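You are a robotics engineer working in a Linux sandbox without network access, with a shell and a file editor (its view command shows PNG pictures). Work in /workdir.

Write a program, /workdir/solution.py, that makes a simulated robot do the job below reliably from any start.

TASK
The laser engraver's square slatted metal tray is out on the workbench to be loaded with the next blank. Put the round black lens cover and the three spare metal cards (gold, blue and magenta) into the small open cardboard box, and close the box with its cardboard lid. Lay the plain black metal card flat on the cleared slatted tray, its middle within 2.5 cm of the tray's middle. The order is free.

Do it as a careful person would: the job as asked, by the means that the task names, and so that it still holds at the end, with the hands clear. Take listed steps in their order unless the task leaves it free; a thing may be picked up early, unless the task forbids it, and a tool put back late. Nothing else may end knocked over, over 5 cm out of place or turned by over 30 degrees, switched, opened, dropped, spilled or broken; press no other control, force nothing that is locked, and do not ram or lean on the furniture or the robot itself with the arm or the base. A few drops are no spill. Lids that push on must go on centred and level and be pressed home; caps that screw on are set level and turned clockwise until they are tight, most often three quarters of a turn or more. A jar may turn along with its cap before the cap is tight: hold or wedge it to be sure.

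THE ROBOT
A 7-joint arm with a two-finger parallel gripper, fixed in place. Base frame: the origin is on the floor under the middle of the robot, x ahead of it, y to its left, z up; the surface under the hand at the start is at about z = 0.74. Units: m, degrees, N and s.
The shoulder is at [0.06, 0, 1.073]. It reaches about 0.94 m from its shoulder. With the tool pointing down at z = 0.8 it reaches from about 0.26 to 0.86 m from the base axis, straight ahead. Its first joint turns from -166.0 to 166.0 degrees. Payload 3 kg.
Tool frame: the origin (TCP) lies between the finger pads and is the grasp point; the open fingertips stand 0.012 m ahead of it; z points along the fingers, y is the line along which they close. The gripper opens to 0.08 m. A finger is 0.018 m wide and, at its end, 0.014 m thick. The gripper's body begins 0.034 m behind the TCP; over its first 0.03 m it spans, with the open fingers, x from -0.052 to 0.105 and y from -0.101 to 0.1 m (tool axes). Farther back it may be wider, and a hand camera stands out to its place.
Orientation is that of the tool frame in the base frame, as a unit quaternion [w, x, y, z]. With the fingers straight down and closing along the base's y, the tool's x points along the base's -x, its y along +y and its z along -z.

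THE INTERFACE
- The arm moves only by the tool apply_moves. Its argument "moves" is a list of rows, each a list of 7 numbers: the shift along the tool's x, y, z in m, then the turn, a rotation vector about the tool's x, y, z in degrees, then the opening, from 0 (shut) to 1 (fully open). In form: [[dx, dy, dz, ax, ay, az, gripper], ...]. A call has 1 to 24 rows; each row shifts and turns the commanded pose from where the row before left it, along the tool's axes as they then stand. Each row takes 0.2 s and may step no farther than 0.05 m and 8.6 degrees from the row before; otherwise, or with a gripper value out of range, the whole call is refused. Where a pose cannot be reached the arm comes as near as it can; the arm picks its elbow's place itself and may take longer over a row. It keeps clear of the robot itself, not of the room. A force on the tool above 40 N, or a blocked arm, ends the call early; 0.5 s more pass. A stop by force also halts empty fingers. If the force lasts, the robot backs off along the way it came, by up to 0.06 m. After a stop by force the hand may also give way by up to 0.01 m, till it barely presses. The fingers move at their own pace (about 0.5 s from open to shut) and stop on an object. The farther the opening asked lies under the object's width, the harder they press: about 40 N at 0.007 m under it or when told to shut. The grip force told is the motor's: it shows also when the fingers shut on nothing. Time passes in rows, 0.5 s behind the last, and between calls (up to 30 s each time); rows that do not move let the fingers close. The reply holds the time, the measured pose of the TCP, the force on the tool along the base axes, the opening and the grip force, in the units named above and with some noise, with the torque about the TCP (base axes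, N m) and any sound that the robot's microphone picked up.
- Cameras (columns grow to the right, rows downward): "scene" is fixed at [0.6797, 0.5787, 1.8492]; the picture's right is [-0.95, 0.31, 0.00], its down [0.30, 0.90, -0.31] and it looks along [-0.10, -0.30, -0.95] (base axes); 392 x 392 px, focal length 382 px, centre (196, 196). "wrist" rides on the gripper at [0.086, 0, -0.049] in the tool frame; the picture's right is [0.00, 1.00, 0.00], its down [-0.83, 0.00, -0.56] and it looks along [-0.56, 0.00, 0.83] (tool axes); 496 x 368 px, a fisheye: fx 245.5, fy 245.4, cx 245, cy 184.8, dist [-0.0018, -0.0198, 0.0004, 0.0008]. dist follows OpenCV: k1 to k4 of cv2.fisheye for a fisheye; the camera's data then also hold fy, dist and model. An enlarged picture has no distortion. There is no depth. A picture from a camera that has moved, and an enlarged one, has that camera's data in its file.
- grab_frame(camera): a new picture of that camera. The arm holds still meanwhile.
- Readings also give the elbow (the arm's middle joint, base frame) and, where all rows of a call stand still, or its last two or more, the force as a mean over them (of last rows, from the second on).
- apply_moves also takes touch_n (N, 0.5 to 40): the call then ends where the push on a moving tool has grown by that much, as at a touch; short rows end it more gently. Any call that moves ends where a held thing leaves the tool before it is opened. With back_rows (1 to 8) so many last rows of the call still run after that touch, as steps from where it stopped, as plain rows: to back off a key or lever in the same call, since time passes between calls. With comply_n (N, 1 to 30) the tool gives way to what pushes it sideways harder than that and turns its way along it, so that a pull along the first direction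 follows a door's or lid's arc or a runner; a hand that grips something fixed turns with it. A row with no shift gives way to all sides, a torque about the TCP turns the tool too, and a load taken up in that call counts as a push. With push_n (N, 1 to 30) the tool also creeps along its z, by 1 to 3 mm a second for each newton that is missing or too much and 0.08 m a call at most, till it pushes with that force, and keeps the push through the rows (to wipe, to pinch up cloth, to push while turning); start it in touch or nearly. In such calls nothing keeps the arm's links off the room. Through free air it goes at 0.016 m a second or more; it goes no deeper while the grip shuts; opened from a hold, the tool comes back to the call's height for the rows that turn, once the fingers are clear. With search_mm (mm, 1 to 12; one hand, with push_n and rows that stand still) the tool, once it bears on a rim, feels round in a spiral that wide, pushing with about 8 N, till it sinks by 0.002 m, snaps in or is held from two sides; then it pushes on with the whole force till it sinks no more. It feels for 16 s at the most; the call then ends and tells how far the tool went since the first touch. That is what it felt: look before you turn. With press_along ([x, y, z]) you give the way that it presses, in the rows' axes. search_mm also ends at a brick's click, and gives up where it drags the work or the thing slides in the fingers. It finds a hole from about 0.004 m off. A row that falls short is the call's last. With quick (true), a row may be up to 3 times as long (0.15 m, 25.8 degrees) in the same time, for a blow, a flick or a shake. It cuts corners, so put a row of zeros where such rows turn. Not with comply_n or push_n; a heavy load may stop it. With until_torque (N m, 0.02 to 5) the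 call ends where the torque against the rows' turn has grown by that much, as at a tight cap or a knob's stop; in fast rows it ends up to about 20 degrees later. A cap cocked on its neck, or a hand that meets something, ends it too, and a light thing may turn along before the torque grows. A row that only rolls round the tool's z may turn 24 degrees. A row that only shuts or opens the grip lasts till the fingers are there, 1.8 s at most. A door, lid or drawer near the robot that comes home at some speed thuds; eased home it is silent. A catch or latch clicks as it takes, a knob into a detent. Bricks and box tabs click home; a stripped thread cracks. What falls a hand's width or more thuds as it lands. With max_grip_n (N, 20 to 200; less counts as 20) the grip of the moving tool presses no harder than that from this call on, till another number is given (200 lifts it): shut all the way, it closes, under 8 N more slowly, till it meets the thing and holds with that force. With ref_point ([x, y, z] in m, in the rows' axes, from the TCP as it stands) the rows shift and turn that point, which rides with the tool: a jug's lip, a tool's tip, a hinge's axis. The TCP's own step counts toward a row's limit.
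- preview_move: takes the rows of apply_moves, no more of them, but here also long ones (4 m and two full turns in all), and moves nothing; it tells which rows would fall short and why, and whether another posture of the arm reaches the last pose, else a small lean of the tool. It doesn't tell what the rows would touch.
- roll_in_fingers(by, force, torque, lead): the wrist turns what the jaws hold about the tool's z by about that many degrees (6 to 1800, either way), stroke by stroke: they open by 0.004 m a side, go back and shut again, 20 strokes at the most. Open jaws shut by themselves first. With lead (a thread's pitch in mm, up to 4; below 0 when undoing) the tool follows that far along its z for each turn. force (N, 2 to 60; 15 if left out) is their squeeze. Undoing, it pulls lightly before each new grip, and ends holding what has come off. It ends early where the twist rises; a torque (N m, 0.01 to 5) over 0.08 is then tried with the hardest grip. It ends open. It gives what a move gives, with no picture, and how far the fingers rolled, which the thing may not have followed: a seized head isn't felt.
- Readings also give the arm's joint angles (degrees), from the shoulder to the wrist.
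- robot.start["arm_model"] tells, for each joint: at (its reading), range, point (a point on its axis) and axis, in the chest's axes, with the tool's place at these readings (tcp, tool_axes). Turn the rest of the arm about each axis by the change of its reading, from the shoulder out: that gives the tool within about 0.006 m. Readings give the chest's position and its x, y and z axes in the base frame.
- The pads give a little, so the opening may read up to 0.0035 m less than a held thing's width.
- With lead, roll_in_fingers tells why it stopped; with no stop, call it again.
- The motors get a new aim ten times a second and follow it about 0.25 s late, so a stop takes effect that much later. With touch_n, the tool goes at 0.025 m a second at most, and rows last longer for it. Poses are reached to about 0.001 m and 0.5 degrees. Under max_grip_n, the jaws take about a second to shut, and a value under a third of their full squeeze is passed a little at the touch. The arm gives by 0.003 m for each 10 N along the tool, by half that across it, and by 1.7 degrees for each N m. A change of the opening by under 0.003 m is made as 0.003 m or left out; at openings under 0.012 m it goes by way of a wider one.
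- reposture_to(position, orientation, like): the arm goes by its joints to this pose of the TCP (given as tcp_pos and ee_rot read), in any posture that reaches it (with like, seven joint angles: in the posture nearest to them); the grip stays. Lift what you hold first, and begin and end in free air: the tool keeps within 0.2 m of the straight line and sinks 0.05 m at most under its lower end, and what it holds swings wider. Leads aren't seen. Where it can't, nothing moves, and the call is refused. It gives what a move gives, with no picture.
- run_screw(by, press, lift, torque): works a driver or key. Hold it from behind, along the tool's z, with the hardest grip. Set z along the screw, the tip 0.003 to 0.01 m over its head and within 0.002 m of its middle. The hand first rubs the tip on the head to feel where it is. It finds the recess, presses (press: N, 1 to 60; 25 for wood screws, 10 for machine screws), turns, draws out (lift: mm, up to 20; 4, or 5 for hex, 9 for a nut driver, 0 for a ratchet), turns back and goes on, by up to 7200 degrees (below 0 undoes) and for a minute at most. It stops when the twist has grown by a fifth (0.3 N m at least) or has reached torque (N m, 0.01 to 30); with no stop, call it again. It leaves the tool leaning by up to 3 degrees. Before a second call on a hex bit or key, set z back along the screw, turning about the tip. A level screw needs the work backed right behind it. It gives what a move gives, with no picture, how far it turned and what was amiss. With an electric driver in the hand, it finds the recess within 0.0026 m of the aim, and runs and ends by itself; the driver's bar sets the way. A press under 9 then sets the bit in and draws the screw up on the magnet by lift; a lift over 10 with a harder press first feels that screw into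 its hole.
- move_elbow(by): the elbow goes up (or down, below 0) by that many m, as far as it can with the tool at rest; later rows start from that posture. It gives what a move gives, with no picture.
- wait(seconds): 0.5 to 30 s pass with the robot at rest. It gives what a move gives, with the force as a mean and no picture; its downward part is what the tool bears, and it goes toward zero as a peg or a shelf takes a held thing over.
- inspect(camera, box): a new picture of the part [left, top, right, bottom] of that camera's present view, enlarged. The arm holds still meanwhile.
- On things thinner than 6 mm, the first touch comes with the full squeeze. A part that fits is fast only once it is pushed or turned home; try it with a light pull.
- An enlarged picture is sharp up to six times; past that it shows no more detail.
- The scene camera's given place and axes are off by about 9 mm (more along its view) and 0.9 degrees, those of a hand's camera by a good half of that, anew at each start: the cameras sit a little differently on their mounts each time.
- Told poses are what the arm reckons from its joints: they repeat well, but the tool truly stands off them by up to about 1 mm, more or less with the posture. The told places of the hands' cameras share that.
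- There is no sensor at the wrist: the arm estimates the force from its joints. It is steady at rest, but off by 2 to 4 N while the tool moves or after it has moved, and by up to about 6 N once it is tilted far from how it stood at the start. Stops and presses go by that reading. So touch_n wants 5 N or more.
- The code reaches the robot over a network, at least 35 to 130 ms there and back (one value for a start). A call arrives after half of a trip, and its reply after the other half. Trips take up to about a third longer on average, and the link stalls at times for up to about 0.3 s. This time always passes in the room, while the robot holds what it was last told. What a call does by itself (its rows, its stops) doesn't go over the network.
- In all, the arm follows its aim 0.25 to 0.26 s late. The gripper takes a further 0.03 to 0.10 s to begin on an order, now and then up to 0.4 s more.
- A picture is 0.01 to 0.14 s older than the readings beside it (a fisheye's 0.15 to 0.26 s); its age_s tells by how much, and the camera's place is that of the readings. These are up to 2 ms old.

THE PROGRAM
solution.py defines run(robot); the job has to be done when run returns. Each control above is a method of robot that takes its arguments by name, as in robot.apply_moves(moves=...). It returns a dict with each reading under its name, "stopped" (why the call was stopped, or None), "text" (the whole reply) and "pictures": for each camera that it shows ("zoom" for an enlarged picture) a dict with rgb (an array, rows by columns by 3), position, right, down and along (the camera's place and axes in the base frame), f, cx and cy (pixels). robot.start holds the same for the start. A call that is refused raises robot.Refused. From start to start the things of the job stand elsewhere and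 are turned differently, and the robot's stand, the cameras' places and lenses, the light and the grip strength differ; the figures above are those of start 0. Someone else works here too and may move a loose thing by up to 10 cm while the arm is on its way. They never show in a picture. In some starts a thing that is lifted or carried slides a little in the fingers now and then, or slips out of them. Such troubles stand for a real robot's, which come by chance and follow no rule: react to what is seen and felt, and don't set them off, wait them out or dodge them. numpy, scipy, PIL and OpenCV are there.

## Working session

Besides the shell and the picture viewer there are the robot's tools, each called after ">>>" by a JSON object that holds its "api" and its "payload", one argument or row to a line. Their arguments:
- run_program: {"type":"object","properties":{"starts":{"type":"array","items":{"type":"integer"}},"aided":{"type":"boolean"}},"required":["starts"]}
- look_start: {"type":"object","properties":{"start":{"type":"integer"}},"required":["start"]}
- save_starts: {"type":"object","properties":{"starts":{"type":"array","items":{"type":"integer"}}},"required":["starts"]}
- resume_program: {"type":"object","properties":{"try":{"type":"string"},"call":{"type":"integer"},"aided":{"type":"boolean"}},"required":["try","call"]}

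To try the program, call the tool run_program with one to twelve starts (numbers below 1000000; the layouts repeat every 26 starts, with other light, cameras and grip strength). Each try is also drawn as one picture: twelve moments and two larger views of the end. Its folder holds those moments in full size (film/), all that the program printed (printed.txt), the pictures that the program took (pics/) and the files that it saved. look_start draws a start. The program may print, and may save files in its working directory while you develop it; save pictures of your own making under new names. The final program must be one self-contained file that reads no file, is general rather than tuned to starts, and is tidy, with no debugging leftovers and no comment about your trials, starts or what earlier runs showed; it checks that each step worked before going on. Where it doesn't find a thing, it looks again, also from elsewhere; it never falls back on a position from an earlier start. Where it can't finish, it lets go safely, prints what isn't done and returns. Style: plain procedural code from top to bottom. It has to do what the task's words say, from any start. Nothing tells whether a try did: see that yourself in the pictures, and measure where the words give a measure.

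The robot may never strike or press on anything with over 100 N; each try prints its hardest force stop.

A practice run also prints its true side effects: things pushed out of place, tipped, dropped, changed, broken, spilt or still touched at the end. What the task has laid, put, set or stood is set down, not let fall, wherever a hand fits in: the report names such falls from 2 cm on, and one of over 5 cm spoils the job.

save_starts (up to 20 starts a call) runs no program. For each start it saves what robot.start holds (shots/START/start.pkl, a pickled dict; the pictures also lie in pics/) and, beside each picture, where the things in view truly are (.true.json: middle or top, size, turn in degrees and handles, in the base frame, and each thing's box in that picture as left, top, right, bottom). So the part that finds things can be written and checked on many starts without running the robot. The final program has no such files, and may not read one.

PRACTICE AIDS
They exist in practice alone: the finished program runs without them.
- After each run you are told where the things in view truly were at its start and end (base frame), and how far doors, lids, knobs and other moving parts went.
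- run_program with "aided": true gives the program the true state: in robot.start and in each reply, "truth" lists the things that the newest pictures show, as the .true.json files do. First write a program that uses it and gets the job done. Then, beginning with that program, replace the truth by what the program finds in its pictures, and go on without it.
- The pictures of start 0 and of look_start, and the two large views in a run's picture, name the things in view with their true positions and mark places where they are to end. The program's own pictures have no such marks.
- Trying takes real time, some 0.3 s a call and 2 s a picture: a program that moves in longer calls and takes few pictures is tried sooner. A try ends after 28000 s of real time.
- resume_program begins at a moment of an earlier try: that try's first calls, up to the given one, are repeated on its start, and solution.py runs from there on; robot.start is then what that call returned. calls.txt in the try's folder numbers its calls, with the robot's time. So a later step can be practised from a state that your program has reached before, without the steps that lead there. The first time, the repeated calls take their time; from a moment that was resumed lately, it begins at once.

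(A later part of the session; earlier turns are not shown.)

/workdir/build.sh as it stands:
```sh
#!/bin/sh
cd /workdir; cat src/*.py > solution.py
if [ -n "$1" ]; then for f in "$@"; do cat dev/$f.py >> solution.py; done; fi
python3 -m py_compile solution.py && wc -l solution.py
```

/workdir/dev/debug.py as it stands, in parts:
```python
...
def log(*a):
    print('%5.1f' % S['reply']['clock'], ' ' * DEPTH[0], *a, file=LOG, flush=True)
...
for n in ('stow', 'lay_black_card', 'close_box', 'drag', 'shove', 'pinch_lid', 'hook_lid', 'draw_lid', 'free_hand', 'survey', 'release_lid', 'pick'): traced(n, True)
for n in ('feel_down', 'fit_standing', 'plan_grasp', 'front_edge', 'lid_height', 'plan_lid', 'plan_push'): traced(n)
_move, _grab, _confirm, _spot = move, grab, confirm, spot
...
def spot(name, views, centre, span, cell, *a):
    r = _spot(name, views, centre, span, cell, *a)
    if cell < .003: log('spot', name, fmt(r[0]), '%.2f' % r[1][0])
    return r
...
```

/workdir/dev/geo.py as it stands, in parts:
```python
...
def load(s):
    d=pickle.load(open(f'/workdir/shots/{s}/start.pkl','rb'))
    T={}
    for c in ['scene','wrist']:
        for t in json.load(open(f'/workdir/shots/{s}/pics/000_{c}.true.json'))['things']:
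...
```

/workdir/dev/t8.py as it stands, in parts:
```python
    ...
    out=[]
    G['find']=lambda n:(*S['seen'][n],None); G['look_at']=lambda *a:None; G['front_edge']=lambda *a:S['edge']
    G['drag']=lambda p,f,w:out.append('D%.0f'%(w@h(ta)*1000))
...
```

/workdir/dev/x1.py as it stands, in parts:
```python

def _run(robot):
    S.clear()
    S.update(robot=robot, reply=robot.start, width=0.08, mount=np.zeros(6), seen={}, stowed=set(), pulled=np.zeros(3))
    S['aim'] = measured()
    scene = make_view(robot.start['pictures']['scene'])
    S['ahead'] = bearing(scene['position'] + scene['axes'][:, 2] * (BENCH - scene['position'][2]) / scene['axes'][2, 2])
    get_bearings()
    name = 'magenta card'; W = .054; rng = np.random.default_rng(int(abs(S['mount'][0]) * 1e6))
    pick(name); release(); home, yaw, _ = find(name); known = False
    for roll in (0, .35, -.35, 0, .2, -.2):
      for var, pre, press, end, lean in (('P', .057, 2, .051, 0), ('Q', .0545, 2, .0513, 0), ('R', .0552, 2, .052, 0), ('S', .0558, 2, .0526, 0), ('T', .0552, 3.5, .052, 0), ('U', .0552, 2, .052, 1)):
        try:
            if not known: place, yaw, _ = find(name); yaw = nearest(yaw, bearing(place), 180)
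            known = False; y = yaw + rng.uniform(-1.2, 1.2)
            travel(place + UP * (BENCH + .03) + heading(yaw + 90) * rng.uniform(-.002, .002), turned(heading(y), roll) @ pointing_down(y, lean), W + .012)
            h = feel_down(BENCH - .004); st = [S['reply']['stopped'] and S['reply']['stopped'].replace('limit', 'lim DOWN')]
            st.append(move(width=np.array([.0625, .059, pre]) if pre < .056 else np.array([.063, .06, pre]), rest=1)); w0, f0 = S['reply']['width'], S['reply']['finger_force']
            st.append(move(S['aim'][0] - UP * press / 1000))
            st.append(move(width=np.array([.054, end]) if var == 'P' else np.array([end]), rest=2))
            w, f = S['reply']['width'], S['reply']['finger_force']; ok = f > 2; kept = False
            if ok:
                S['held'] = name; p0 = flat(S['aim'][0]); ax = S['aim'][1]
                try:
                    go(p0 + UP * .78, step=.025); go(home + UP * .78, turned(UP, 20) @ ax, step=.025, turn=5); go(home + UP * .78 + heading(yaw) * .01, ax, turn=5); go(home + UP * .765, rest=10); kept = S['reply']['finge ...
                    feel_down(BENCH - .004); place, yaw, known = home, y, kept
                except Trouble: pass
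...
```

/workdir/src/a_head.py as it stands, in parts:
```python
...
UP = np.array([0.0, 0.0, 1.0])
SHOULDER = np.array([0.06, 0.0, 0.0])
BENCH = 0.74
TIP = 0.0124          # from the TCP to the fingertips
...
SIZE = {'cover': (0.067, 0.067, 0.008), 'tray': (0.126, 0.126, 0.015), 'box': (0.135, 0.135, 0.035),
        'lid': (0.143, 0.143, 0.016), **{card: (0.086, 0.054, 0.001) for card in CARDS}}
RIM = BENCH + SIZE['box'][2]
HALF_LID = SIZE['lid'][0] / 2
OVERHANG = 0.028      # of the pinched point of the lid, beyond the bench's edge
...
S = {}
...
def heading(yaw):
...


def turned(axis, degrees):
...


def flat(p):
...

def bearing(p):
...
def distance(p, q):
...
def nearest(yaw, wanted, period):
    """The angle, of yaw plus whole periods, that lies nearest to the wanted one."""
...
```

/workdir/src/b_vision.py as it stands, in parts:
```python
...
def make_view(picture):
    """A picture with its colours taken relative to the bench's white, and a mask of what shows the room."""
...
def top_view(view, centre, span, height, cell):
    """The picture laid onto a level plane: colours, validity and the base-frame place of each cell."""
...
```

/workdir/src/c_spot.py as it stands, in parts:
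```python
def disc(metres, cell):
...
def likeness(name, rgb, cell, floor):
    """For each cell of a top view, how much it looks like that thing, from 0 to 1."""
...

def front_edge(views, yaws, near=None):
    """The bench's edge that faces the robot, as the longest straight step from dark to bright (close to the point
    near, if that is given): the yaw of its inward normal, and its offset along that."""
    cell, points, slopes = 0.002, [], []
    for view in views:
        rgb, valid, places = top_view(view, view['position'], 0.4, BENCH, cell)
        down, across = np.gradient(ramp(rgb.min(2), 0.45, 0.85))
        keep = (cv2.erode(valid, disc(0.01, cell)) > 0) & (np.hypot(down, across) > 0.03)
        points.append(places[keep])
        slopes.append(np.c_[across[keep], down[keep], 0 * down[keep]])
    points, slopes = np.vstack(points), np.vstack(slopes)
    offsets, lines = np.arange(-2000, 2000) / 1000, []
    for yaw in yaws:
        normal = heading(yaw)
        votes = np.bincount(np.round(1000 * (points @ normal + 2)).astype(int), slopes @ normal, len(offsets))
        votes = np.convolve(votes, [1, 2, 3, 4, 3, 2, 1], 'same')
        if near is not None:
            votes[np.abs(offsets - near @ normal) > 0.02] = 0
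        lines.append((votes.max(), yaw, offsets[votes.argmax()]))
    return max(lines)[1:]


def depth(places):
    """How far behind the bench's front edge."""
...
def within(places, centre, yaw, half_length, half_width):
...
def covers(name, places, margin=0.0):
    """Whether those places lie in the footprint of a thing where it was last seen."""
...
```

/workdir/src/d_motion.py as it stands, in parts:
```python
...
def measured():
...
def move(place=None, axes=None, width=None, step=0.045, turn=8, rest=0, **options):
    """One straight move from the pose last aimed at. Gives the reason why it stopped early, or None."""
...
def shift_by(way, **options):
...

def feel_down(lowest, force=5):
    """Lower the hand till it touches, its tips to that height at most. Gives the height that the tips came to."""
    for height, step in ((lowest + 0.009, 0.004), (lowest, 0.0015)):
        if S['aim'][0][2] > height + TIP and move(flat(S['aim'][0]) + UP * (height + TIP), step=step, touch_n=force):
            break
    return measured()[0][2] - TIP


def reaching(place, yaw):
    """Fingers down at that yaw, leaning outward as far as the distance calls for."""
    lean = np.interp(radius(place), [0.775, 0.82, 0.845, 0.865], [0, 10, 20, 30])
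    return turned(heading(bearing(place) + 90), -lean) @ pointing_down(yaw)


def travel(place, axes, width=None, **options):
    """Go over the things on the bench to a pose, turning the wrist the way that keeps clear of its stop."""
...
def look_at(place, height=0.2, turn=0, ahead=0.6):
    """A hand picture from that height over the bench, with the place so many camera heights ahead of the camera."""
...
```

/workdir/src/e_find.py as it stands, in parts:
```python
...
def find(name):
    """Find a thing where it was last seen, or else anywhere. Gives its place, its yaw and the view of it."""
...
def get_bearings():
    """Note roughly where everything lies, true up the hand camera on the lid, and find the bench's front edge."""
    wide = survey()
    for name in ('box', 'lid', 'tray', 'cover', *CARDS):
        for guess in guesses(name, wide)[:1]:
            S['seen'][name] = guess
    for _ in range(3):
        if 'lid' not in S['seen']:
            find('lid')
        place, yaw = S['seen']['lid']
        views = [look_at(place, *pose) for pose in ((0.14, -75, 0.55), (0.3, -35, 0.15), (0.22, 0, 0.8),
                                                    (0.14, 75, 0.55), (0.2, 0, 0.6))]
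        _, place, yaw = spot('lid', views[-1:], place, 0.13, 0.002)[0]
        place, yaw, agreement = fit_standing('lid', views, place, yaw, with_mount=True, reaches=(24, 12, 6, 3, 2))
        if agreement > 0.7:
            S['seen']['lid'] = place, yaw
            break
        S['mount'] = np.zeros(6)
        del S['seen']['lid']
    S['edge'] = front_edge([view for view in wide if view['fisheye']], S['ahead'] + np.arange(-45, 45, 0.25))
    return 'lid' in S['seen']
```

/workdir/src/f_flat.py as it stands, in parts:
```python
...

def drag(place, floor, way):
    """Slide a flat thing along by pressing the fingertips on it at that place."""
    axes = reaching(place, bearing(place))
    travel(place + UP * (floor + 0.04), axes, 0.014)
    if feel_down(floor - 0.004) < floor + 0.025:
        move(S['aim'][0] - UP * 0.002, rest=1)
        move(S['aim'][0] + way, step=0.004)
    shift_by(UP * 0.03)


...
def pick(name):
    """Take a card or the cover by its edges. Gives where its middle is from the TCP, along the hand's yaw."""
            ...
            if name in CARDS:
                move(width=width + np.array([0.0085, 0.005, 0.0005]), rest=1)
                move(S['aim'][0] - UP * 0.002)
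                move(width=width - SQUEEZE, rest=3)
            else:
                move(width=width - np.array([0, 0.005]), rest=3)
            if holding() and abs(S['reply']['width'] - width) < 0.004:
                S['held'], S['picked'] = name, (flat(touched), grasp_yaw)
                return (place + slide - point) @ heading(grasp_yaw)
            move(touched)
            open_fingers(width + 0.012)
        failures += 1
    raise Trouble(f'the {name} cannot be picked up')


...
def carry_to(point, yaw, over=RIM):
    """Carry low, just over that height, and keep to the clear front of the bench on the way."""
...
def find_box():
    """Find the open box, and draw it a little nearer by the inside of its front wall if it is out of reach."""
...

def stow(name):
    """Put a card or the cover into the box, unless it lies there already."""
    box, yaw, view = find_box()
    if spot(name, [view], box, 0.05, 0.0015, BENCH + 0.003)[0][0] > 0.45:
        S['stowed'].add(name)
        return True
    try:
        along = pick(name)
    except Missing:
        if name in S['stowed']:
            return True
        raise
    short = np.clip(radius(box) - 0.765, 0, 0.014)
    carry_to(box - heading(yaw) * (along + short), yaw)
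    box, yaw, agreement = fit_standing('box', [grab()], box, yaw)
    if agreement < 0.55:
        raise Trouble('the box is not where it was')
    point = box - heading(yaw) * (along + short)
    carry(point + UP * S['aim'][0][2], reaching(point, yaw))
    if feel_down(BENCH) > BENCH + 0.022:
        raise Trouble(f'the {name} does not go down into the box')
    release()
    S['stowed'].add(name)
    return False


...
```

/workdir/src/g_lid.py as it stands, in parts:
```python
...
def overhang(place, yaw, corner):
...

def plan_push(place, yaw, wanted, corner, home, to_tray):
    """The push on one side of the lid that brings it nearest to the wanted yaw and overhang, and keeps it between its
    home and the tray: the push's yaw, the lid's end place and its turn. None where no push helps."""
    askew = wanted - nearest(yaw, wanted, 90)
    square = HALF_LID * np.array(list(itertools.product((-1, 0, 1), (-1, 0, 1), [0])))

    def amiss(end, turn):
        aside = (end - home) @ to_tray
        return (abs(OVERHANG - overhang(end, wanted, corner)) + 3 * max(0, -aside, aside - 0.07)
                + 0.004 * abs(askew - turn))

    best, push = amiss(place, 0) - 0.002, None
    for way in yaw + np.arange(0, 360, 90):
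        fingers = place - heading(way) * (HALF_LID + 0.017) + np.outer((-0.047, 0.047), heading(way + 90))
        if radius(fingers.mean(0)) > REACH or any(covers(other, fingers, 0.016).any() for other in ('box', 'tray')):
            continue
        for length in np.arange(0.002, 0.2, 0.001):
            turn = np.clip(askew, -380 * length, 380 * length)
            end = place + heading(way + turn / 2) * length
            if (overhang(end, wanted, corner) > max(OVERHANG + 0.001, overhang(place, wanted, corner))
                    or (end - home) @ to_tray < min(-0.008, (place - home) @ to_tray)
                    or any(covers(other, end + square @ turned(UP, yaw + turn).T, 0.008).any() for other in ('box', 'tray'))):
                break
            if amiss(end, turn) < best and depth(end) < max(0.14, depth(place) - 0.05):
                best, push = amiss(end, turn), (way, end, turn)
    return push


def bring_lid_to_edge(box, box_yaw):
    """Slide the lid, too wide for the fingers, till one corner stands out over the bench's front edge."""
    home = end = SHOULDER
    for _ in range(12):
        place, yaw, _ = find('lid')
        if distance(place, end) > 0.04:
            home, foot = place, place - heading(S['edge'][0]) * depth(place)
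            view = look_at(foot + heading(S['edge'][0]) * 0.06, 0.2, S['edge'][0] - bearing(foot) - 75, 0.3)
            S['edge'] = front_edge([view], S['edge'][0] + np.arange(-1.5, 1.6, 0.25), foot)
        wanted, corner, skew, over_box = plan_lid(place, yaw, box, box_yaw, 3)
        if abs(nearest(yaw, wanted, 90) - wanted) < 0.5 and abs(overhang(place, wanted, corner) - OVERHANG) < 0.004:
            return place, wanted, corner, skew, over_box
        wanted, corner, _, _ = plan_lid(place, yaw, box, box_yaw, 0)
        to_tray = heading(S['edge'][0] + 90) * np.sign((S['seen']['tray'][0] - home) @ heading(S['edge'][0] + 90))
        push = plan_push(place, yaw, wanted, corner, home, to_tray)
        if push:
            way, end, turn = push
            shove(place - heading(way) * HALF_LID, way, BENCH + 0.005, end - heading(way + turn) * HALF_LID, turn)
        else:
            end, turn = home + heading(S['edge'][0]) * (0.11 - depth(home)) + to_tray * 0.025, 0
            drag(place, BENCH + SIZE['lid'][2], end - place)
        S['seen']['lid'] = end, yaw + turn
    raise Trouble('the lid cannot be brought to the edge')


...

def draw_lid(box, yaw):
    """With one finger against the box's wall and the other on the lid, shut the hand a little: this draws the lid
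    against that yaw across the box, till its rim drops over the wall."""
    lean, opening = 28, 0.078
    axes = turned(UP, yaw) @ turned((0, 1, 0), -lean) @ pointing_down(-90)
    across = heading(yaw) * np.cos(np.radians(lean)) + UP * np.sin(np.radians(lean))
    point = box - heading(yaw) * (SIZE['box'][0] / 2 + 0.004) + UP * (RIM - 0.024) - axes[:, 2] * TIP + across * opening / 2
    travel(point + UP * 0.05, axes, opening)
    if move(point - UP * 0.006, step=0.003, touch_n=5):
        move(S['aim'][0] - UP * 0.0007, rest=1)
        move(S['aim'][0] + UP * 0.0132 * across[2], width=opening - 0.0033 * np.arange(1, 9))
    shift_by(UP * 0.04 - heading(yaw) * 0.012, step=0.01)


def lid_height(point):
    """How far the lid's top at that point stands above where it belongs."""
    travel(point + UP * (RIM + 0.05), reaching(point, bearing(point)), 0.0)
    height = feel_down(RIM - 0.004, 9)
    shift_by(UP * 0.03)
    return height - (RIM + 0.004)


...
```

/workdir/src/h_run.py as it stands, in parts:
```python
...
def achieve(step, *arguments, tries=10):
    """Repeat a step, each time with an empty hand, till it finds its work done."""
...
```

```bash
cd /workdir && python3 - <<'EOF'
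import sys,re
sys.path.insert(0,'dev'); from ed import sub
sub('c_spot.py','''def front_edge(views, yaws, near=None):
    """The bench's edge that faces the robot, as the longest straight step from dark to bright (close to the point
    near, if that is given): the yaw of its inward normal, and its offset along that."""''','''def bench_edge(views, yaws, near=SHOULDER, leeway=1.0):
    """An edge of the bench, as the longest straight step from dark to bright that passes near a point: which of those
    yaws its inward normal has, and its offset along that."""''')
sub('c_spot.py','''        if near is not None:
            votes[np.abs(offsets - near @ normal) > 0.02] = 0
''','''        votes[np.abs(offsets - near @ normal) > leeway] = -np.inf
''')
sub('e_find.py',"front_edge(","bench_edge(")
sub('g_lid.py','''def bring_lid_to_edge(box, box_yaw):''','''def measure_edges(place, view):
    """Measure the bench's front edge before the lid anew. Gives the inward normal and the offset of its side edge."""
    inward = S['edge'][0]
    foot = place - heading(inward) * depth(place)
    close = look_at(foot + heading(inward) * 0.06, 0.2, inward - bearing(foot) - 75, 0.3)
    S['edge'] = bench_edge([close], inward + np.arange(-1.5, 1.6, 0.25), foot, 0.02)
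    side = inward + 90 * np.sign((S['seen']['tray'][0] - place) @ heading(inward + 90))
    return heading(side), bench_edge([view, close], [side], place - 0.2 * heading(side), 0.17)[1]


def bring_lid_to_edge(box, box_yaw):''')
sub('g_lid.py','''        place, yaw, _ = find('lid')
        if distance(place, end) > 0.04:
            home, foot = place, place - heading(S['edge'][0]) * depth(place)
            view = look_at(foot + heading(S['edge'][0]) * 0.06, 0.2, S['edge'][0] - bearing(foot) - 75, 0.3)
            S['edge'] = front_edge([view], S['edge'][0] + np.arange(-1.5, 1.6, 0.25), foot)
''','''        place, yaw, view = find('lid')
        if distance(place, end) > 0.04:
            home, (to_tray, side) = place, measure_edges(place, view)
''')
sub('g_lid.py','''        to_tray = heading(S['edge'][0] + 90) * np.sign((S['seen']['tray'][0] - home) @ heading(S['edge'][0] + 90))
''','''        breadth = HALF_LID * np.abs(heading(wanted - S['edge'][0])).sum()
        home = home + to_tray * max(0, side + breadth + 0.012 - home @ to_tray)
''')
sub('g_lid.py','''            if (overhang(end, wanted, corner) > max(OVERHANG + 0.001, overhang(place, wanted, corner))
                    or (end - home) @ to_tray < min(-0.008, (place - home) @ to_tray)
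                    or any(covers(other, end + square @ turned(UP, yaw + turn).T, 0.008).any() for other in ('box', 'tray'))):
                break
            if amiss(end, turn) < best and depth(end) < max(0.14, depth(place) - 0.05):
''','''            if (overhang(end, wanted, corner) > max(OVERHANG + 0.001, overhang(place, wanted, corner))
                    or in_the_way(end + square @ turned(UP, yaw + turn).T, 0.008)):
                break
            if amiss(end, turn) < best and (end - home) @ to_tray > -0.008 and depth(end) < max(0.14, depth(place) - 0.05):
''')
sub('g_lid.py',"or any(covers(other, fingers, 0.016).any() for other in ('box', 'tray')):","or in_the_way(fingers, 0.016):")
sub('g_lid.py','''def plan_push(place''','''def in_the_way(places, margin):
    return covers('box', places, margin).any() or covers('tray', places, margin).any()


def plan_push(place''')
sub('d_motion.py','''def feel_down(lowest, force=5):
    """Lower the hand till it touches, its tips to that height at most. Gives the height that the tips came to."""
    for height, step in ((lowest + 0.009, 0.004), (lowest, 0.0015)):
        if S['aim'][0][2] > height + TIP and move(flat(S['aim'][0]) + UP * (height + TIP), step=step, touch_n=force):
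            break
    return measured()[0][2] - TIP
''','''def feel_down(lowest, force=5):
    """Lower the hand till it touches, its tips to that height at most. Gives the height that the tips came to.
    The force reading wanders, so an early touch counts only if a second push gets no farther."""
    tips = np.inf
    for _ in range(6):
        for height, step in ((lowest + 0.009, 0.004), (lowest, 0.0015)):
            goal = flat(S['aim'][0]) + UP * (height + TIP)
            if S['aim'][0][2] > goal[2] and move(goal, step=step, touch_n=force):
                break
        before, tips = tips, measured()[0][2] - TIP
        if tips < lowest + 0.0055 or tips > before - 0.0015:
            break
    return tips
''')
sub('g_lid.py','''    against that yaw across the box, till its rim drops over the wall."""''','''    against that yaw across the box, till its rim drops over the wall. Gives where the box then stands."""''')
sub('g_lid.py','''    point = box - heading(yaw) * (SIZE['box'][0] / 2 + 0.004) + UP * (RIM - 0.024) - axes[:, 2] * TIP + across * opening / 2
    travel(point + UP * 0.05, axes, opening)
    if move(point - UP * 0.006, step=0.003, touch_n=5):
        move(S['aim'][0] - UP * 0.0007, rest=1)
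        move(S['aim'][0] + UP * 0.0132 * across[2], width=opening - 0.0033 * np.arange(1, 9))
    shift_by(UP * 0.04 - heading(yaw) * 0.012, step=0.01)
''','''    lower_tip = box - heading(yaw) * (SIZE['box'][0] / 2 + 0.004) + UP * (RIM - 0.024)
    point = lower_tip - axes[:, 2] * TIP + across * opening / 2
    travel(point + UP * 0.05, axes, opening)
    on_the_rim = feel_down(point[2] - TIP - 0.007) > point[2] - TIP + 0.012
    if not on_the_rim:
        move(S['aim'][0] - UP * 0.0007, rest=1)
        move(S['aim'][0] + UP * 0.0132 * across[2], width=opening - 0.0033 * np.arange(1, 9))
    shift_by(UP * 0.04 - heading(yaw) * 0.012, step=0.01)
    return box + heading(yaw) * (-0.009 if on_the_rim else 0.007)
''')
sub('g_lid.py','''    draw_lid(box, yaw)
    S['seen']['box'] = box + heading(yaw) * 0.007, yaw
''','''    S['seen']['box'] = draw_lid(box, yaw), yaw
''')
sub('g_lid.py',"feel_down(RIM - 0.004, 9)","feel_down(RIM - 0.003, 8)")
s=open('dev/debug.py').read().replace("'front_edge'","'bench_edge'"); open('dev/debug.py','w').write(s)
s=open('dev/t8.py').read().replace("G['front_edge']=lambda *a:S['edge']","G['measure_edges']=lambda *a:(h(ta+90),T['cover'][0]@h(ta+90)-.513)").replace('+530','+513'); open('dev/t8.py','w').write(s)
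EOF
./build.sh; cd dev && python3 t8.py
```

```text
979 solution.py
0 lie 1 c -1 skew 21 tau 22 swing 29 Y 148->155 X 36 D-86 S206/82/-25
1 lie -29 c -1 skew 33 tau 4 swing 35 Y 150->202 X 60 D-159 S151/57/0
2 lie -27 c -1 skew 36 tau 9 swing 42 Y 89->117 X 59 S153/61/0
3 lie 0 c -1 skew 8 tau 8 swing 35 Y 87->112 X 37 D-144 S180/73/0
4 lie -33 c -1 skew 44 tau 11 swing 35 Y 83->167 X 61 D-100 S147/58/0
5 lie 19 c 1 skew -10 tau 9 swing 45 Y 121->146 X 55 S174/49/17 S11/11/4 S105/38/0 S285/14/5
6 lie -28 c -1 skew 45 tau 17 swing 34 Y 128->174 X 60 S152/97/0
7 lie 31 c 1 skew -26 tau 5 swing 45 Y 87->111 X 61 D-160 S202/56/9
8 lie -11 c -1 skew 23 tau 12 swing 35 Y 153->185 X 49 S169/167/0
9 lie 24 c 1 skew -0 tau 24 swing 29 Y 73->153 X 57 S114/113/0 S204/57/0
10 lie 30 c 1 skew -26 tau 4 swing 45 Y 67->123 X 61 S114/126/6 D-68 S210/50/0 S120/12/0
11 lie 0 c -1 skew 24 tau 24 swing 28 Y 116->116 X 38 S180/141/0
12 lie -1 c -1 skew 29 tau 28 swing 28 Y 240->242 X 39 S179/94/0
13 lie 29 c 1 skew -14 tau 15 swing 45 Y 97->154 X 60 S89/80/20 S199/47/10
14 lie 54 c 1 skew -30 tau 24 swing 40 Y 54->155 X 62 D-93 S176/55/-19 S67/38/-13 S234/28/0
15 lie -17 c -1 skew 26 tau 9 swing 35 Y 76->134 X 57 S163/199/0
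16 lie 27 c 1 skew -22 tau 5 swing 45 Y 113->126 X 59 D-140 S180/57/20 S290/19/6 S116/14/1
17 lie 1 c -1 skew 21 tau 22 swing 33 Y 76->153 X 36 S94/78/-3 S181/34/0
18 lie 50 c 1 skew -28 tau 22 swing 42 Y 63->147 X 63 S97/164/22 S209/112/21
19 lie -4 c -1 skew 14 tau 10 swing 35 Y 87->118 X 42 D-159 S176/68/0
20 lie 1 c -1 skew 31 tau 32 swing 28 Y 121->142 X 36 D-64 S185/74/-4
21 lie 48 c 1 skew -5 tau 43 swing 31 Y 107->157 X 63 S152/89/-14
22 lie -32 c -1 skew 46 tau 14 swing 30 Y 99->147 X 61 S148/89/0
23 lie -3 c -1 skew 40 tau 37 swing 28 Y 128->156 X 41 D-96 S177/69/0
24 lie -32 c -1 skew 45 tau 13 swing 35 Y 80->148 X 61 S148/130/0
25 lie -11 c -1 skew 33 tau 22 swing 34 Y 70->105 X 48 S79/26/0 S169/48/0
```

```bash
cd /workdir && python3 - <<'EOF'
import sys,re
sys.path.insert(0,'dev'); from ed import sub
sub('f_flat.py','''def stow(name):
    """Put a card or the cover into the box, unless it lies there already."""
    box, yaw, view = find_box()
''','''def clear_rim(name, box, yaw, view):
    """If a thing has come to rest on the box's rim, sweep it off to the side where most of it is. Gives whether so."""
    cell, half = 0.0015, SIZE['box'][0] / 2
    rgb, _, places = top_view(view, box, 0.15, RIM, cell)
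    patch = cv2.erode((likeness(name, rgb, cell, RIM) > 0.5).astype(np.uint8), disc(0.008, cell)) > 0
    inside = within(places, box, yaw, half, half)
    resting = places[patch & inside & ~within(places, box, yaw, half - 0.002, half - 0.002)]
    if len(resting) < 12:
        return False
    rest = flat(resting.mean(0))
    way = heading(nearest(yaw, bearing(SHOULDER + box - rest), 90))
    if inside[patch].mean() < 0.5:
        way = -way
    travel(rest - way * 0.055 + UP * (RIM + 0.06), reaching(rest, nearest(yaw, bearing(box), 90)), 0.014)
    feel_down(RIM + 0.003)
    move(S['aim'][0] + way * 0.085, step=0.005, touch_n=10)
    shift_by(UP * 0.05)
    S['seen'][name] = rest + way * 0.05, yaw
    return True


def stow(name):
    """Put a card or the cover into the box, unless it lies there already."""
    box, yaw, view = find_box()
    if name in S['seen'] and covers('box', S['seen'][name][0], 0.08) and clear_rim(name, box, yaw, view):
        return False
''')
s=open('dev/debug.py').read().replace("'plan_lid',","'plan_lid', 'clear_rim',"); open('dev/debug.py','w').write(s)
open('dev/x2.py','w').write('''

def _run(robot):
    S.clear()
    S.update(robot=robot, reply=robot.start, width=0.08, mount=np.zeros(6), seen={}, stowed=set(), pulled=np.zeros(3))
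    scene = make_view(robot.start['pictures']['scene']); gaze = scene['axes'][:, 2]
    S['ahead'] = bearing(scene['position'] + gaze * (BENCH - scene['position'][2]) / gaze[2])
    achieve(get_bearings); rng = np.random.default_rng(int(abs(S['mount'][0]) * 1e6))
    def drop(name):
        box, yaw, _ = find_box(); pick(name); d = rng.uniform(-.035, .035) * (.75 if name == 'cover' else 1); a = rng.uniform(-.045, .045); t = rng.uniform(-25, 25)
        carry_to(box - heading(yaw) * (.0665 - d) + heading(yaw + 90) * a, yaw + t)
        move(width=.075, rest=3); del S['held']; shift_by(UP * .08)
        log('RES drop', name, 'd %.0f a %.0f t %.0f' % (1000 * d, 1000 * a, t))
        return True
    for name in ('magenta card', 'blue card', 'cover', 'gold card'):
        achieve(drop, name); log('RES stow', name, achieve(stow, name, tries=5))
    find_box()
''')
EOF
./build.sh debug x2
```

```text
1092 solution.py
```

>>> {"api": "run_program", "payload": {
  "starts": [6,8,13,23,3],
  "aided": true
}}

```text
start 6: the program ran to its end; ended at 383 s after 280 calls; force stops 0; side effects: none; picture: runs/029_start6/film.png
truly, at the start (base frame, m): black lens cover middle [0.304, 0.516, 0.759], turned -45.0 degrees; small mailing box middle [0.643, 0.532, 0.757], turned -59.0 degrees; metal card middle [0.227, 0.621, 0.74], turned -163.0 degrees; metal card middle [0.363, 0.392, 0.74], turned -116.0 degrees; metal card middle [0.511, 0.424, 0.74], turned -119.0 degrees; mailing box lid middle [0.587, 0.255, 0.748], turned 17.0 degrees; metal card middle [0.291, 0.706, 0.74], turned -45.0 degrees; slatted laser bed top [0.304, 0.516, 0.755], turned -44.0 degrees; slatted aluminium tray middle [0.304, 0.516, 0.747], turned -45.0 degrees
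truly, at the end (base frame, m): black lens cover middle [0.631, 0.524, 0.765], turned -63.0 degrees; small mailing box middle [0.642, 0.531, 0.757], turned -60.0 degrees; metal card middle [0.565, 0.446, 0.759], turned 139.0 degrees; metal card middle [0.624, 0.512, 0.76], turned -60.0 degrees; metal card middle [0.665, 0.512, 0.754], turned -60.0 degrees; mailing box lid middle [0.587, 0.255, 0.748], turned 17.0 degrees; metal card middle [0.291, 0.706, 0.74], turned -45.0 degrees; slatted laser bed top [0.304, 0.516, 0.755], turned -44.0 degrees; amber laser shield middle [0.846, 0.599, 1.06], slid to 0.165 (shut 0.0, open 0.165); grey spacer middle [0.427, 0.687, 0.748], turned -45.0 degrees; grey spacer middle [0.468, 0.729, 0.748], turned -45.0 degrees; slatted aluminium tray middle [0.304, 0.516, 0.747], turned -45.0 degrees; laser engraver middle [0.868, 0.666, 0.92], turned -45.0 degrees
truly, parts that move: amber laser shield slides from 0 (shut) to 165 (open) mm: 165 at the start, 165 to 165 on the way, 165 at the end; laser power switch turns from -12 (shut) to 12 (open) degrees: 12 at the start, 12 to 12 on the way, 12 at the end
Trying again: the gold card is not to be seen
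Trying again: the gold card is not to be seen
Trying again: the gold card is not to be seen
Trying again: the gold card is not to be seen

start 8: the program ran to its end; ended at 498 s after 327 calls; force stops 1, the hardest at 40 N; side effects: none; picture: runs/029_start8/film.png
truly, at the start (base frame, m): black lens cover middle [0.339, 0.41, 0.759], turned -45.0 degrees; small mailing box middle [0.634, 0.442, 0.757], turned 140.0 degrees; metal card middle [0.082, 0.792, 0.74], turned 62.0 degrees; metal card middle [0.448, 0.274, 0.74], turned 111.0 degrees; metal card middle [0.485, 0.16, 0.74], turned 73.0 degrees; mailing box lid middle [0.652, 0.214, 0.748], turned -146.0 degrees; metal card middle [0.143, 0.701, 0.74], turned -45.0 degrees; slatted laser bed top [0.339, 0.41, 0.755], turned -44.0 degrees; slatted aluminium tray middle [0.339, 0.41, 0.747], turned -45.0 degrees; grey spacer middle [0.462, 0.581, 0.748], turned -45.0 degrees
truly, at the end (base frame, m): black lens cover middle [0.642, 0.454, 0.757], turned -27.0 degrees; small mailing box middle [0.636, 0.441, 0.757], turned 139.0 degrees; metal card middle [0.631, 0.423, 0.768], turned -36.0 degrees; metal card middle [0.645, 0.397, 0.76], turned 139.0 degrees; metal card middle [0.641, 0.457, 0.752], turned 158.0 degrees; mailing box lid middle [0.652, 0.214, 0.748], turned -146.0 degrees; metal card middle [0.143, 0.701, 0.74], turned -45.0 degrees; slatted laser bed top [0.339, 0.41, 0.755], turned -44.0 degrees; grey spacer middle [0.462, 0.581, 0.748], turned -45.0 degrees; grey spacer middle [0.504, 0.622, 0.748], turned -45.0 degrees; slatted aluminium tray middle [0.339, 0.41, 0.747], turned -45.0 degrees; amber laser shield middle [0.882, 0.493, 1.06], slid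 to 0.165 (shut 0.0, open 0.165); laser engraver middle [0.904, 0.559, 0.92], turned -45.0 degrees
truly, parts that move: amber laser shield slides from 0 (shut) to 165 (open) mm: 165 at the start, 165 to 165 on the way, 165 at the end
Trying again: the box is not where it was
Trying again: the box is not where it was
Trying again: the box is not where it was
Trying again: the cover does not go down into the box

start 13: the program ran to its end; ended at 558 s after 379 calls; force stops 1, the hardest at 40 N; side effects: none; picture: runs/029_start13/film.png
truly, at the start (base frame, m): black lens cover middle [0.339, 0.552, 0.759], turned -45.0 degrees; small mailing box middle [0.649, 0.525, 0.757], turned 101.0 degrees; metal card middle [0.275, 0.74, 0.74], turned -177.0 degrees; metal card middle [0.402, 0.351, 0.74], turned -123.0 degrees; metal card middle [0.708, 0.349, 0.74], turned -145.0 degrees; mailing box lid middle [0.621, 0.246, 0.748], turned 44.0 degrees; metal card middle [0.193, 0.603, 0.74], turned -45.0 degrees; slatted laser bed top [0.339, 0.552, 0.755], turned -44.0 degrees; slatted aluminium tray middle [0.339, 0.552, 0.747], turned -45.0 degrees
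truly, at the end (base frame, m): black lens cover middle [0.64, 0.523, 0.75], turned -171.0 degrees; small mailing box middle [0.652, 0.524, 0.757], turned 101.0 degrees; metal card middle [0.638, 0.498, 0.765], turned 129.0 degrees; metal card middle [0.636, 0.521, 0.745], turned -79.0 degrees; mailing box lid middle [0.621, 0.246, 0.748], turned 44.0 degrees; metal card middle [0.193, 0.603, 0.74], turned -45.0 degrees; slatted laser bed top [0.339, 0.552, 0.755], turned -44.0 degrees; slatted aluminium tray middle [0.339, 0.552, 0.747], turned -45.0 degrees; grey spacer middle [0.462, 0.722, 0.748], turned -45.0 degrees; amber laser shield middle [0.882, 0.634, 1.06], slid to 0.165 (shut 0.0, open 0.165); grey spacer middle [0.504, 0.764, 0.748], turned -45.0 degrees; laser engraver middle [0.904, 0.701, 0.92], turned -45.0 degrees
truly, parts that move: amber laser shield slides from 0 (shut) to 165 (open) mm: 165 at the start, 165 to 165 on the way, 165 at the end; laser power switch turns from -12 (shut) to 12 (open) degrees: 12 at the start, 12 to 12 on the way, 12 at the end
Trying again: the magenta card is not to be seen
Trying again: the magenta card is not to be seen
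Trying again: the magenta card is not to be seen

start 23: the program ran to its end; ended at 625 s after 459 calls; force stops 0; side effects: none; picture: runs/029_start23/film.png
truly, at the start (base frame, m): black lens cover middle [0.375, 0.516, 0.759], turned -45.0 degrees; small mailing box middle [0.653, 0.512, 0.757], turned 119.0 degrees; metal card middle [0.074, 0.742, 0.74], turned -67.0 degrees; metal card middle [0.591, 0.236, 0.74], turned 47.0 degrees; metal card middle [0.512, 0.316, 0.74], turned -60.0 degrees; mailing box lid middle [0.701, 0.297, 0.748], turned 42.0 degrees; metal card middle [0.297, 0.635, 0.74], turned -45.0 degrees; slatted laser bed top [0.375, 0.516, 0.755], turned -44.0 degrees; slatted aluminium tray middle [0.375, 0.516, 0.747], turned -45.0 degrees
truly, at the end (base frame, m): black lens cover middle [0.639, 0.478, 0.749], turned -69.0 degrees; small mailing box middle [0.653, 0.512, 0.757], turned 119.0 degrees; metal card middle [0.553, 0.431, 0.754], turned -45.0 degrees; metal card middle [0.628, 0.519, 0.744], turned 113.0 degrees; metal card middle [0.554, 0.472, 0.758], turned -63.0 degrees; mailing box lid middle [0.703, 0.299, 0.748], turned 42.0 degrees; metal card middle [0.297, 0.635, 0.74], turned -45.0 degrees; slatted laser bed top [0.375, 0.517, 0.755], turned -44.0 degrees; slatted aluminium tray middle [0.375, 0.517, 0.747], turned -45.0 degrees; grey spacer middle [0.497, 0.687, 0.748], turned -45.0 degrees; grey spacer middle [0.539, 0.729, 0.748], turned -45.0 degrees; laser engraver middle [0.939, 0.666, 0.92], turned -45.0 degrees
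truly, parts that move: amber laser shield slides from 0 (shut) to 165 (open) mm: 165 at the start, 165 to 165 on the way, 165 at the end
Trying again: the blue card is not to be seen
Trying again: the blue card is not to be seen
Trying again: the blue card is not to be seen
Trying again: the blue card is not to be seen
Trying again: the gold card is not to be seen
Trying again: the gold card is not to be seen
Trying again: the gold card is not to be seen
Trying again: the gold card is not to be seen
Trying again: the gold card is not to be seen

start 3: the program ran to its end; ended at 432 s after 286 calls; force stops 2, the hardest at 40 N; side effects: none; picture: runs/029_start3/film.png
truly, at the start (base frame, m): black lens cover middle [0.375, 0.516, 0.759], turned -45.0 degrees; small mailing box middle [0.631, 0.504, 0.757], turned -22.0 degrees; metal card middle [0.015, 0.841, 0.74], turned -65.0 degrees; metal card middle [0.563, 0.272, 0.74], turned -35.0 degrees; metal card middle [0.649, 0.217, 0.74], turned -117.0 degrees; mailing box lid middle [0.764, 0.302, 0.748], turned -45.0 degrees; metal card middle [0.218, 0.75, 0.74], turned -45.0 degrees; slatted laser bed top [0.375, 0.516, 0.755], turned -44.0 degrees; slatted aluminium tray middle [0.375, 0.516, 0.747], turned -45.0 degrees; grey spacer middle [0.497, 0.687, 0.748], turned -45.0 degrees
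truly, at the end (base frame, m): black lens cover middle [0.632, 0.506, 0.749], turned -4.0 degrees; small mailing box middle [0.632, 0.505, 0.757], turned -22.0 degrees; metal card middle [0.589, 0.411, 0.759], turned -22.0 degrees; metal card middle [0.572, 0.406, 0.74], turned -26.0 degrees; metal card middle [0.631, 0.505, 0.744], turned -22.0 degrees; mailing box lid middle [0.764, 0.302, 0.748], turned -45.0 degrees; metal card middle [0.218, 0.75, 0.74], turned -45.0 degrees; slatted laser bed top [0.375, 0.516, 0.755], turned -44.0 degrees; slatted aluminium tray middle [0.375, 0.516, 0.747], turned -45.0 degrees; grey spacer middle [0.497, 0.687, 0.748], turned -45.0 degrees; grey spacer middle [0.539, 0.729, 0.748], turned -45.0 degrees; amber laser shield middle [0.917, 0.599, 1.06], slid to 0.165 (shut 0.0, open 0.165); laser engraver middle [0.939, 0.666, 0.92], turned -45.0 degrees
truly, parts that move: amber laser shield slides from 0 (shut) to 165 (open) mm: 165 at the start, 165 to 165 on the way, 165 at the end; laser stop button slides from 0 (shut) to 5 (open) mm: 0 at the start, 0 to 0 on the way, 0 at the end
```

```bash
cd /workdir && for s in 6 8 13 23 3; do echo == $s; grep "RES\|clear_rim\|STOP" runs/029_start$s/log.txt | cut -c1-110 | sed 's/\[.*\] ->/->/; s/^ *[0-9.]* *//' | uniq -c; done; cat dev/v1.py; cat > dev/v3.py <<'EOF'
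import sys,re,pickle,glob,numpy as np,cv2
out=[]
for d in sys.argv[1:]:
    sh=pickle.load(open('runs/'+d+'/shots.pkl','rb')); L=open('runs/'+d+'/log.txt').read().split('\n'); on=False
    for l in L:
        if 'RES drop' in l: on=2; tag=' '.join(l.split()[3:4]+l.split()[-6:-4])
        if on and ('clear_rim' in l):
            t=float(l.split()[0]); c=[s for s in sh if s['clock']<=t+.05][-1]
            im=c['cam']['rgb'][70:270,145:345].copy(); cv2.putText(im,tag+' '+l.split()[-1][0],(2,12),0,.42,(255,0,0),1); out.append(im)
            on=on-1 if 'True' in l else 0
while len(out)%7: out.append(0*out[0])
cv2.imwrite('/tmp/a.png',np.vstack([np.hstack(out[i:i+7]) for i in range(0,len(out),7)])[...,::-1])
EOF
python3 dev/v3.py 029_start{6,8,13,23,3}
```

```text
== 6
      1 RES drop magenta card d 9 a -10 t -18
      1 clear_rim -> True
      1 clear_rim -> False
      1 RES stow magenta card True
      1 RES drop blue card d 21 a -36 t 14
      1 clear_rim -> False
      1 RES stow blue card True
      1 RES drop cover d 16 a -41 t 16
      1 clear_rim -> True
      2 clear_rim -> False
      1 RES stow cover True
      1 RES drop gold card d -32 a -33 t 22
      1 clear_rim -> True
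      4 clear_rim -> False
      1 RES stow gold card False
== 8
      1 RES drop magenta card d 22 a -38 t -3
      5 clear_rim -> True
      1 RES stow magenta card False
      1 RES drop blue card d 24 a -41 t 10
      5 clear_rim -> True
      1 RES stow blue card False
      1 RES drop cover d -2 a 28 t 12
      1 clear_rim -> False
      1 STOP stopped in row 6: the force on the tool passed its limit at 40 N (the readings are from after t
      1 RES stow cover False
      1 RES drop gold card d -0 a -10 t 10
      1 clear_rim -> True
      1 clear_rim -> False
      1 RES stow gold card True
== 13
      1 RES drop magenta card d -19 a -3 t 10
      1 clear_rim -> True
      4 clear_rim -> False
      1 RES stow magenta card False
      1 RES drop blue card d -1 a 31 t -18
      2 clear_rim -> True
      2 clear_rim -> False
      1 RES stow blue card True
      1 RES drop cover d -26 a 39 t -24
      1 clear_rim -> False
      1 STOP stopped in row 1: the force on the tool passed its limit at 40 N (the readings are from after th
      1 clear_rim -> False
      1 RES stow cover True
      1 RES drop gold card d 26 a -43 t 24
      1 clear_rim -> True
      1 clear_rim -> False
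      1 RES stow gold card True
== 23
      1 RES drop magenta card d 30 a 19 t 15
      1 clear_rim -> False
      1 RES stow magenta card True
      1 RES drop blue card d -23 a 12 t -21
      1 clear_rim -> True
      4 clear_rim -> False
      1 RES stow blue card False
      1 RES drop cover d 16 a -22 t 5
      1 clear_rim -> False
      1 RES stow cover True
      1 RES drop gold card d -8 a -17 t 12
      5 clear_rim -> False
      1 RES stow gold card False
== 3
      1 RES drop magenta card d -6 a 15 t 6
      5 clear_rim -> True
      1 RES stow magenta card False
      1 RES drop blue card d -3 a -40 t -19
      2 clear_rim -> False
      1 RES stow blue card True
      1 RES drop cover d -16 a 15 t -7
      1 clear_rim -> False
      1 STOP stopped in row 12: the force on the tool passed its limit at 40 N (the readings are from after 
      1 STOP stopped in row 6: the force on the tool passed its limit at 40 N (the readings are from after t
      1 clear_rim -> False
      1 RES stow cover True
      1 RES drop gold card d -9 a 4 t 10
      5 clear_rim -> True
      1 RES stow gold card False
import sys,pickle; sys.path.insert(0,'dev')
from data import *
G=lib(); SH=pickle.load(open(sys.argv[1]+'/shots.pkl','rb'))
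ts=[float(a) for a in sys.argv[2:]]
ims=[]
for t in ts:
    s=min([s for s in SH if s['cam']['rgb'].shape[1]==496],key=lambda s:abs(s['clock']-t)); ims.append(s['cam']['rgb'])
tile(ims,min(3,len(ims)))
```

View /tmp/a.png

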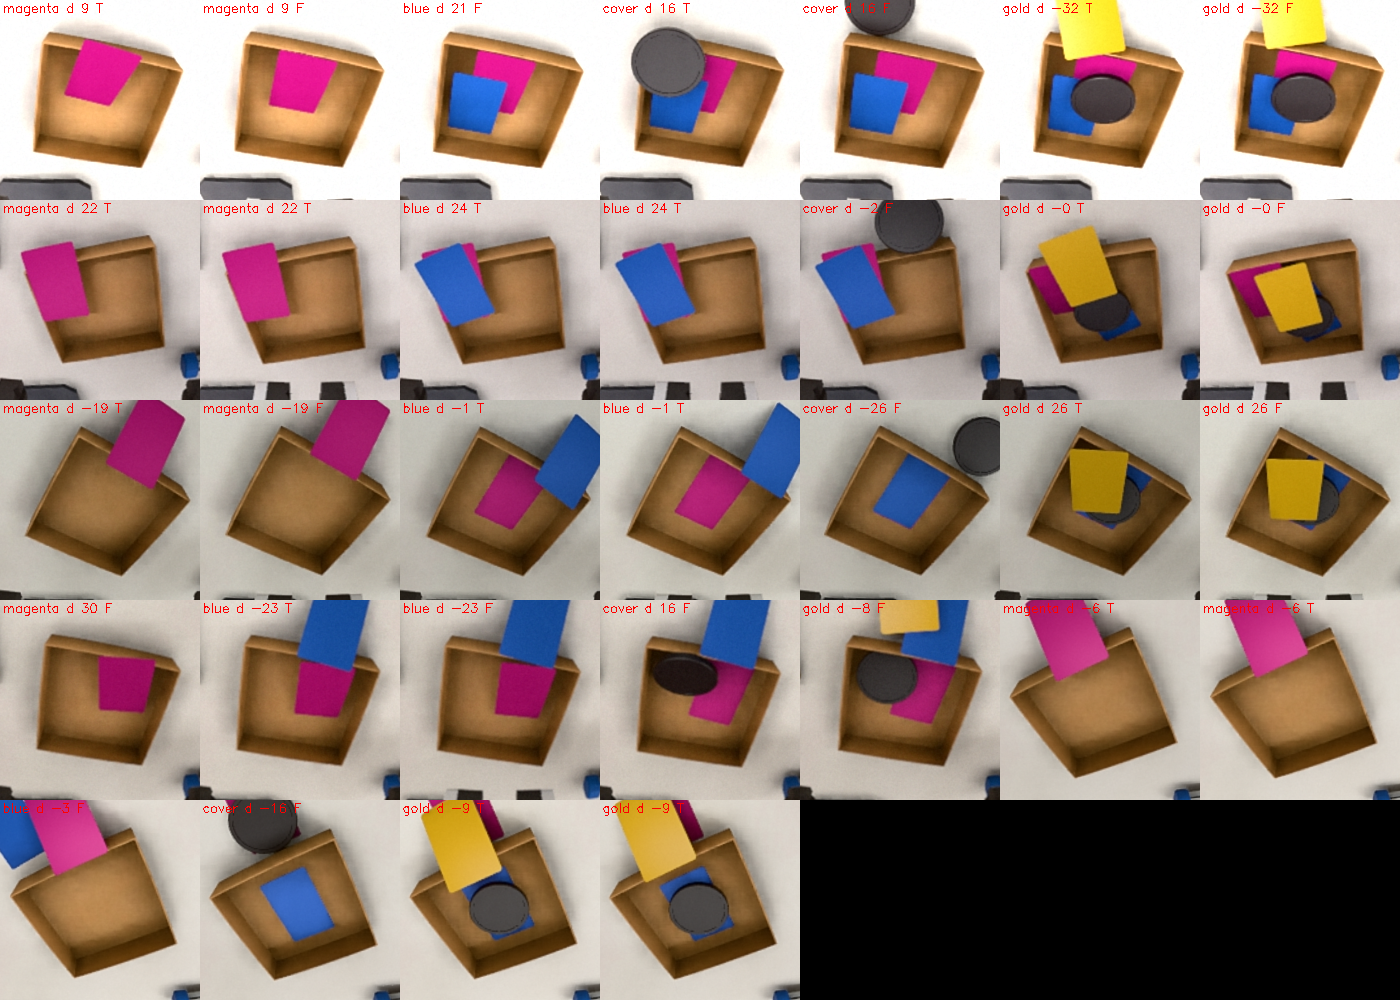

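```bash
cd /workdir && python3 - <<'EOF'
import sys,re
sys.path.insert(0,'dev'); from ed import sub
s=open('src/f_flat.py').read()
i=s.index('def clear_rim'); j=s.index("    try:\n        along = pick(name)")
s=s[:i]+'''def clear_rim(name, box, yaw, view):
    """Drag a thing that has slipped into the box to its middle, or one that leans on it from outside away from it.
    Gives whether there was need."""
    cell, half = 0.0015, SIZE['box'][0] / 2
    rgb, _, places = top_view(view, box, 0.17, (BENCH + RIM) / 2, cell)
    patch = cv2.morphologyEx((likeness(name, rgb, cell, RIM) > 0.5).astype(np.uint8), cv2.MORPH_OPEN, disc(0.02, cell))
    count, labels = cv2.connectedComponents(patch)
    near = within(places, box, yaw, half + 0.012, half + 0.012)
    patch = max([labels == label for label in range(1, count)], key=lambda part: (part & near).sum(), default=~near)
    if not (patch & near).any():
        return False
    middle = flat(places[patch].mean(0))
    inside = covers('box', middle, -0.004)
    way = box - middle if inside else 0.06 * heading(nearest(yaw, bearing(SHOULDER + middle - box), 90))
    lead = way * min(1, 0.015 / np.linalg.norm(way))
    height = drag(middle + lead, BENCH, way + lead / 2, RIM + 0.06)
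    S['seen'][name] = middle + way, yaw
    if inside and height < BENCH + 0.016:
        S['stowed'].add(name)
    return True


def stow(name):
    """Put a card or the cover into the box, unless it lies there already."""
    box, yaw, view = find_box()
    if name in S['lifted'] - S['stowed'] and clear_rim(name, box, yaw, view):
        return False
    if spot(name, [view], box, 0.05, 0.0015, BENCH + 0.003)[0][0] > 0.45:
        S['stowed'].add(name)
        return True
'''+s[j:]
open('src/f_flat.py','w').write(s)
sub('f_flat.py','''def drag(place, floor, way):
    """Slide a flat thing along by pressing the fingertips on it at that place."""
    axes = reaching(place, bearing(place))
    travel(place + UP * (floor + 0.04), axes, 0.014)
    if feel_down(floor - 0.004) < floor + 0.025:
        move(S['aim'][0] - UP * 0.002, rest=1)
        move(S['aim'][0] + way, step=0.004)
    shift_by(UP * 0.03)
''','''def drag(place, floor, way, above=0.0):
    """Slide a flat thing along by pressing the fingertips on it at that place. Gives the height where they ended."""
    travel(place + UP * max(floor + 0.04, above), reaching(place, bearing(place)), 0.014)
    if feel_down(floor - 0.004) < max(floor + 0.025, above - 0.045):
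        move(rest=2, push_n=6)
        move(S['aim'][0] + way, step=0.003, push_n=6)
    S['aim'] = measured()
    shift_by(UP * 0.03)
    return S['aim'][0][2] - 0.03 - TIP
''')
sub('f_flat.py',"""                return (place + slide - point)""","""                S['lifted'].add(name)
                return (place + slide - point)""")
sub('h_run.py',"stowed=set(), ","lifted=set(), stowed=set(), ")
s=open('dev/x2.py').read().replace("stowed=set(), ","lifted=set(), stowed=set(), "); open('dev/x2.py','w').write(s)
s=open('dev/debug.py').read().replace("'plan_lid',","'plan_lid', 'drag',"); open('dev/debug.py','w').write(s)
EOF
./build.sh debug x2
```

```text
1095 solution.py
```

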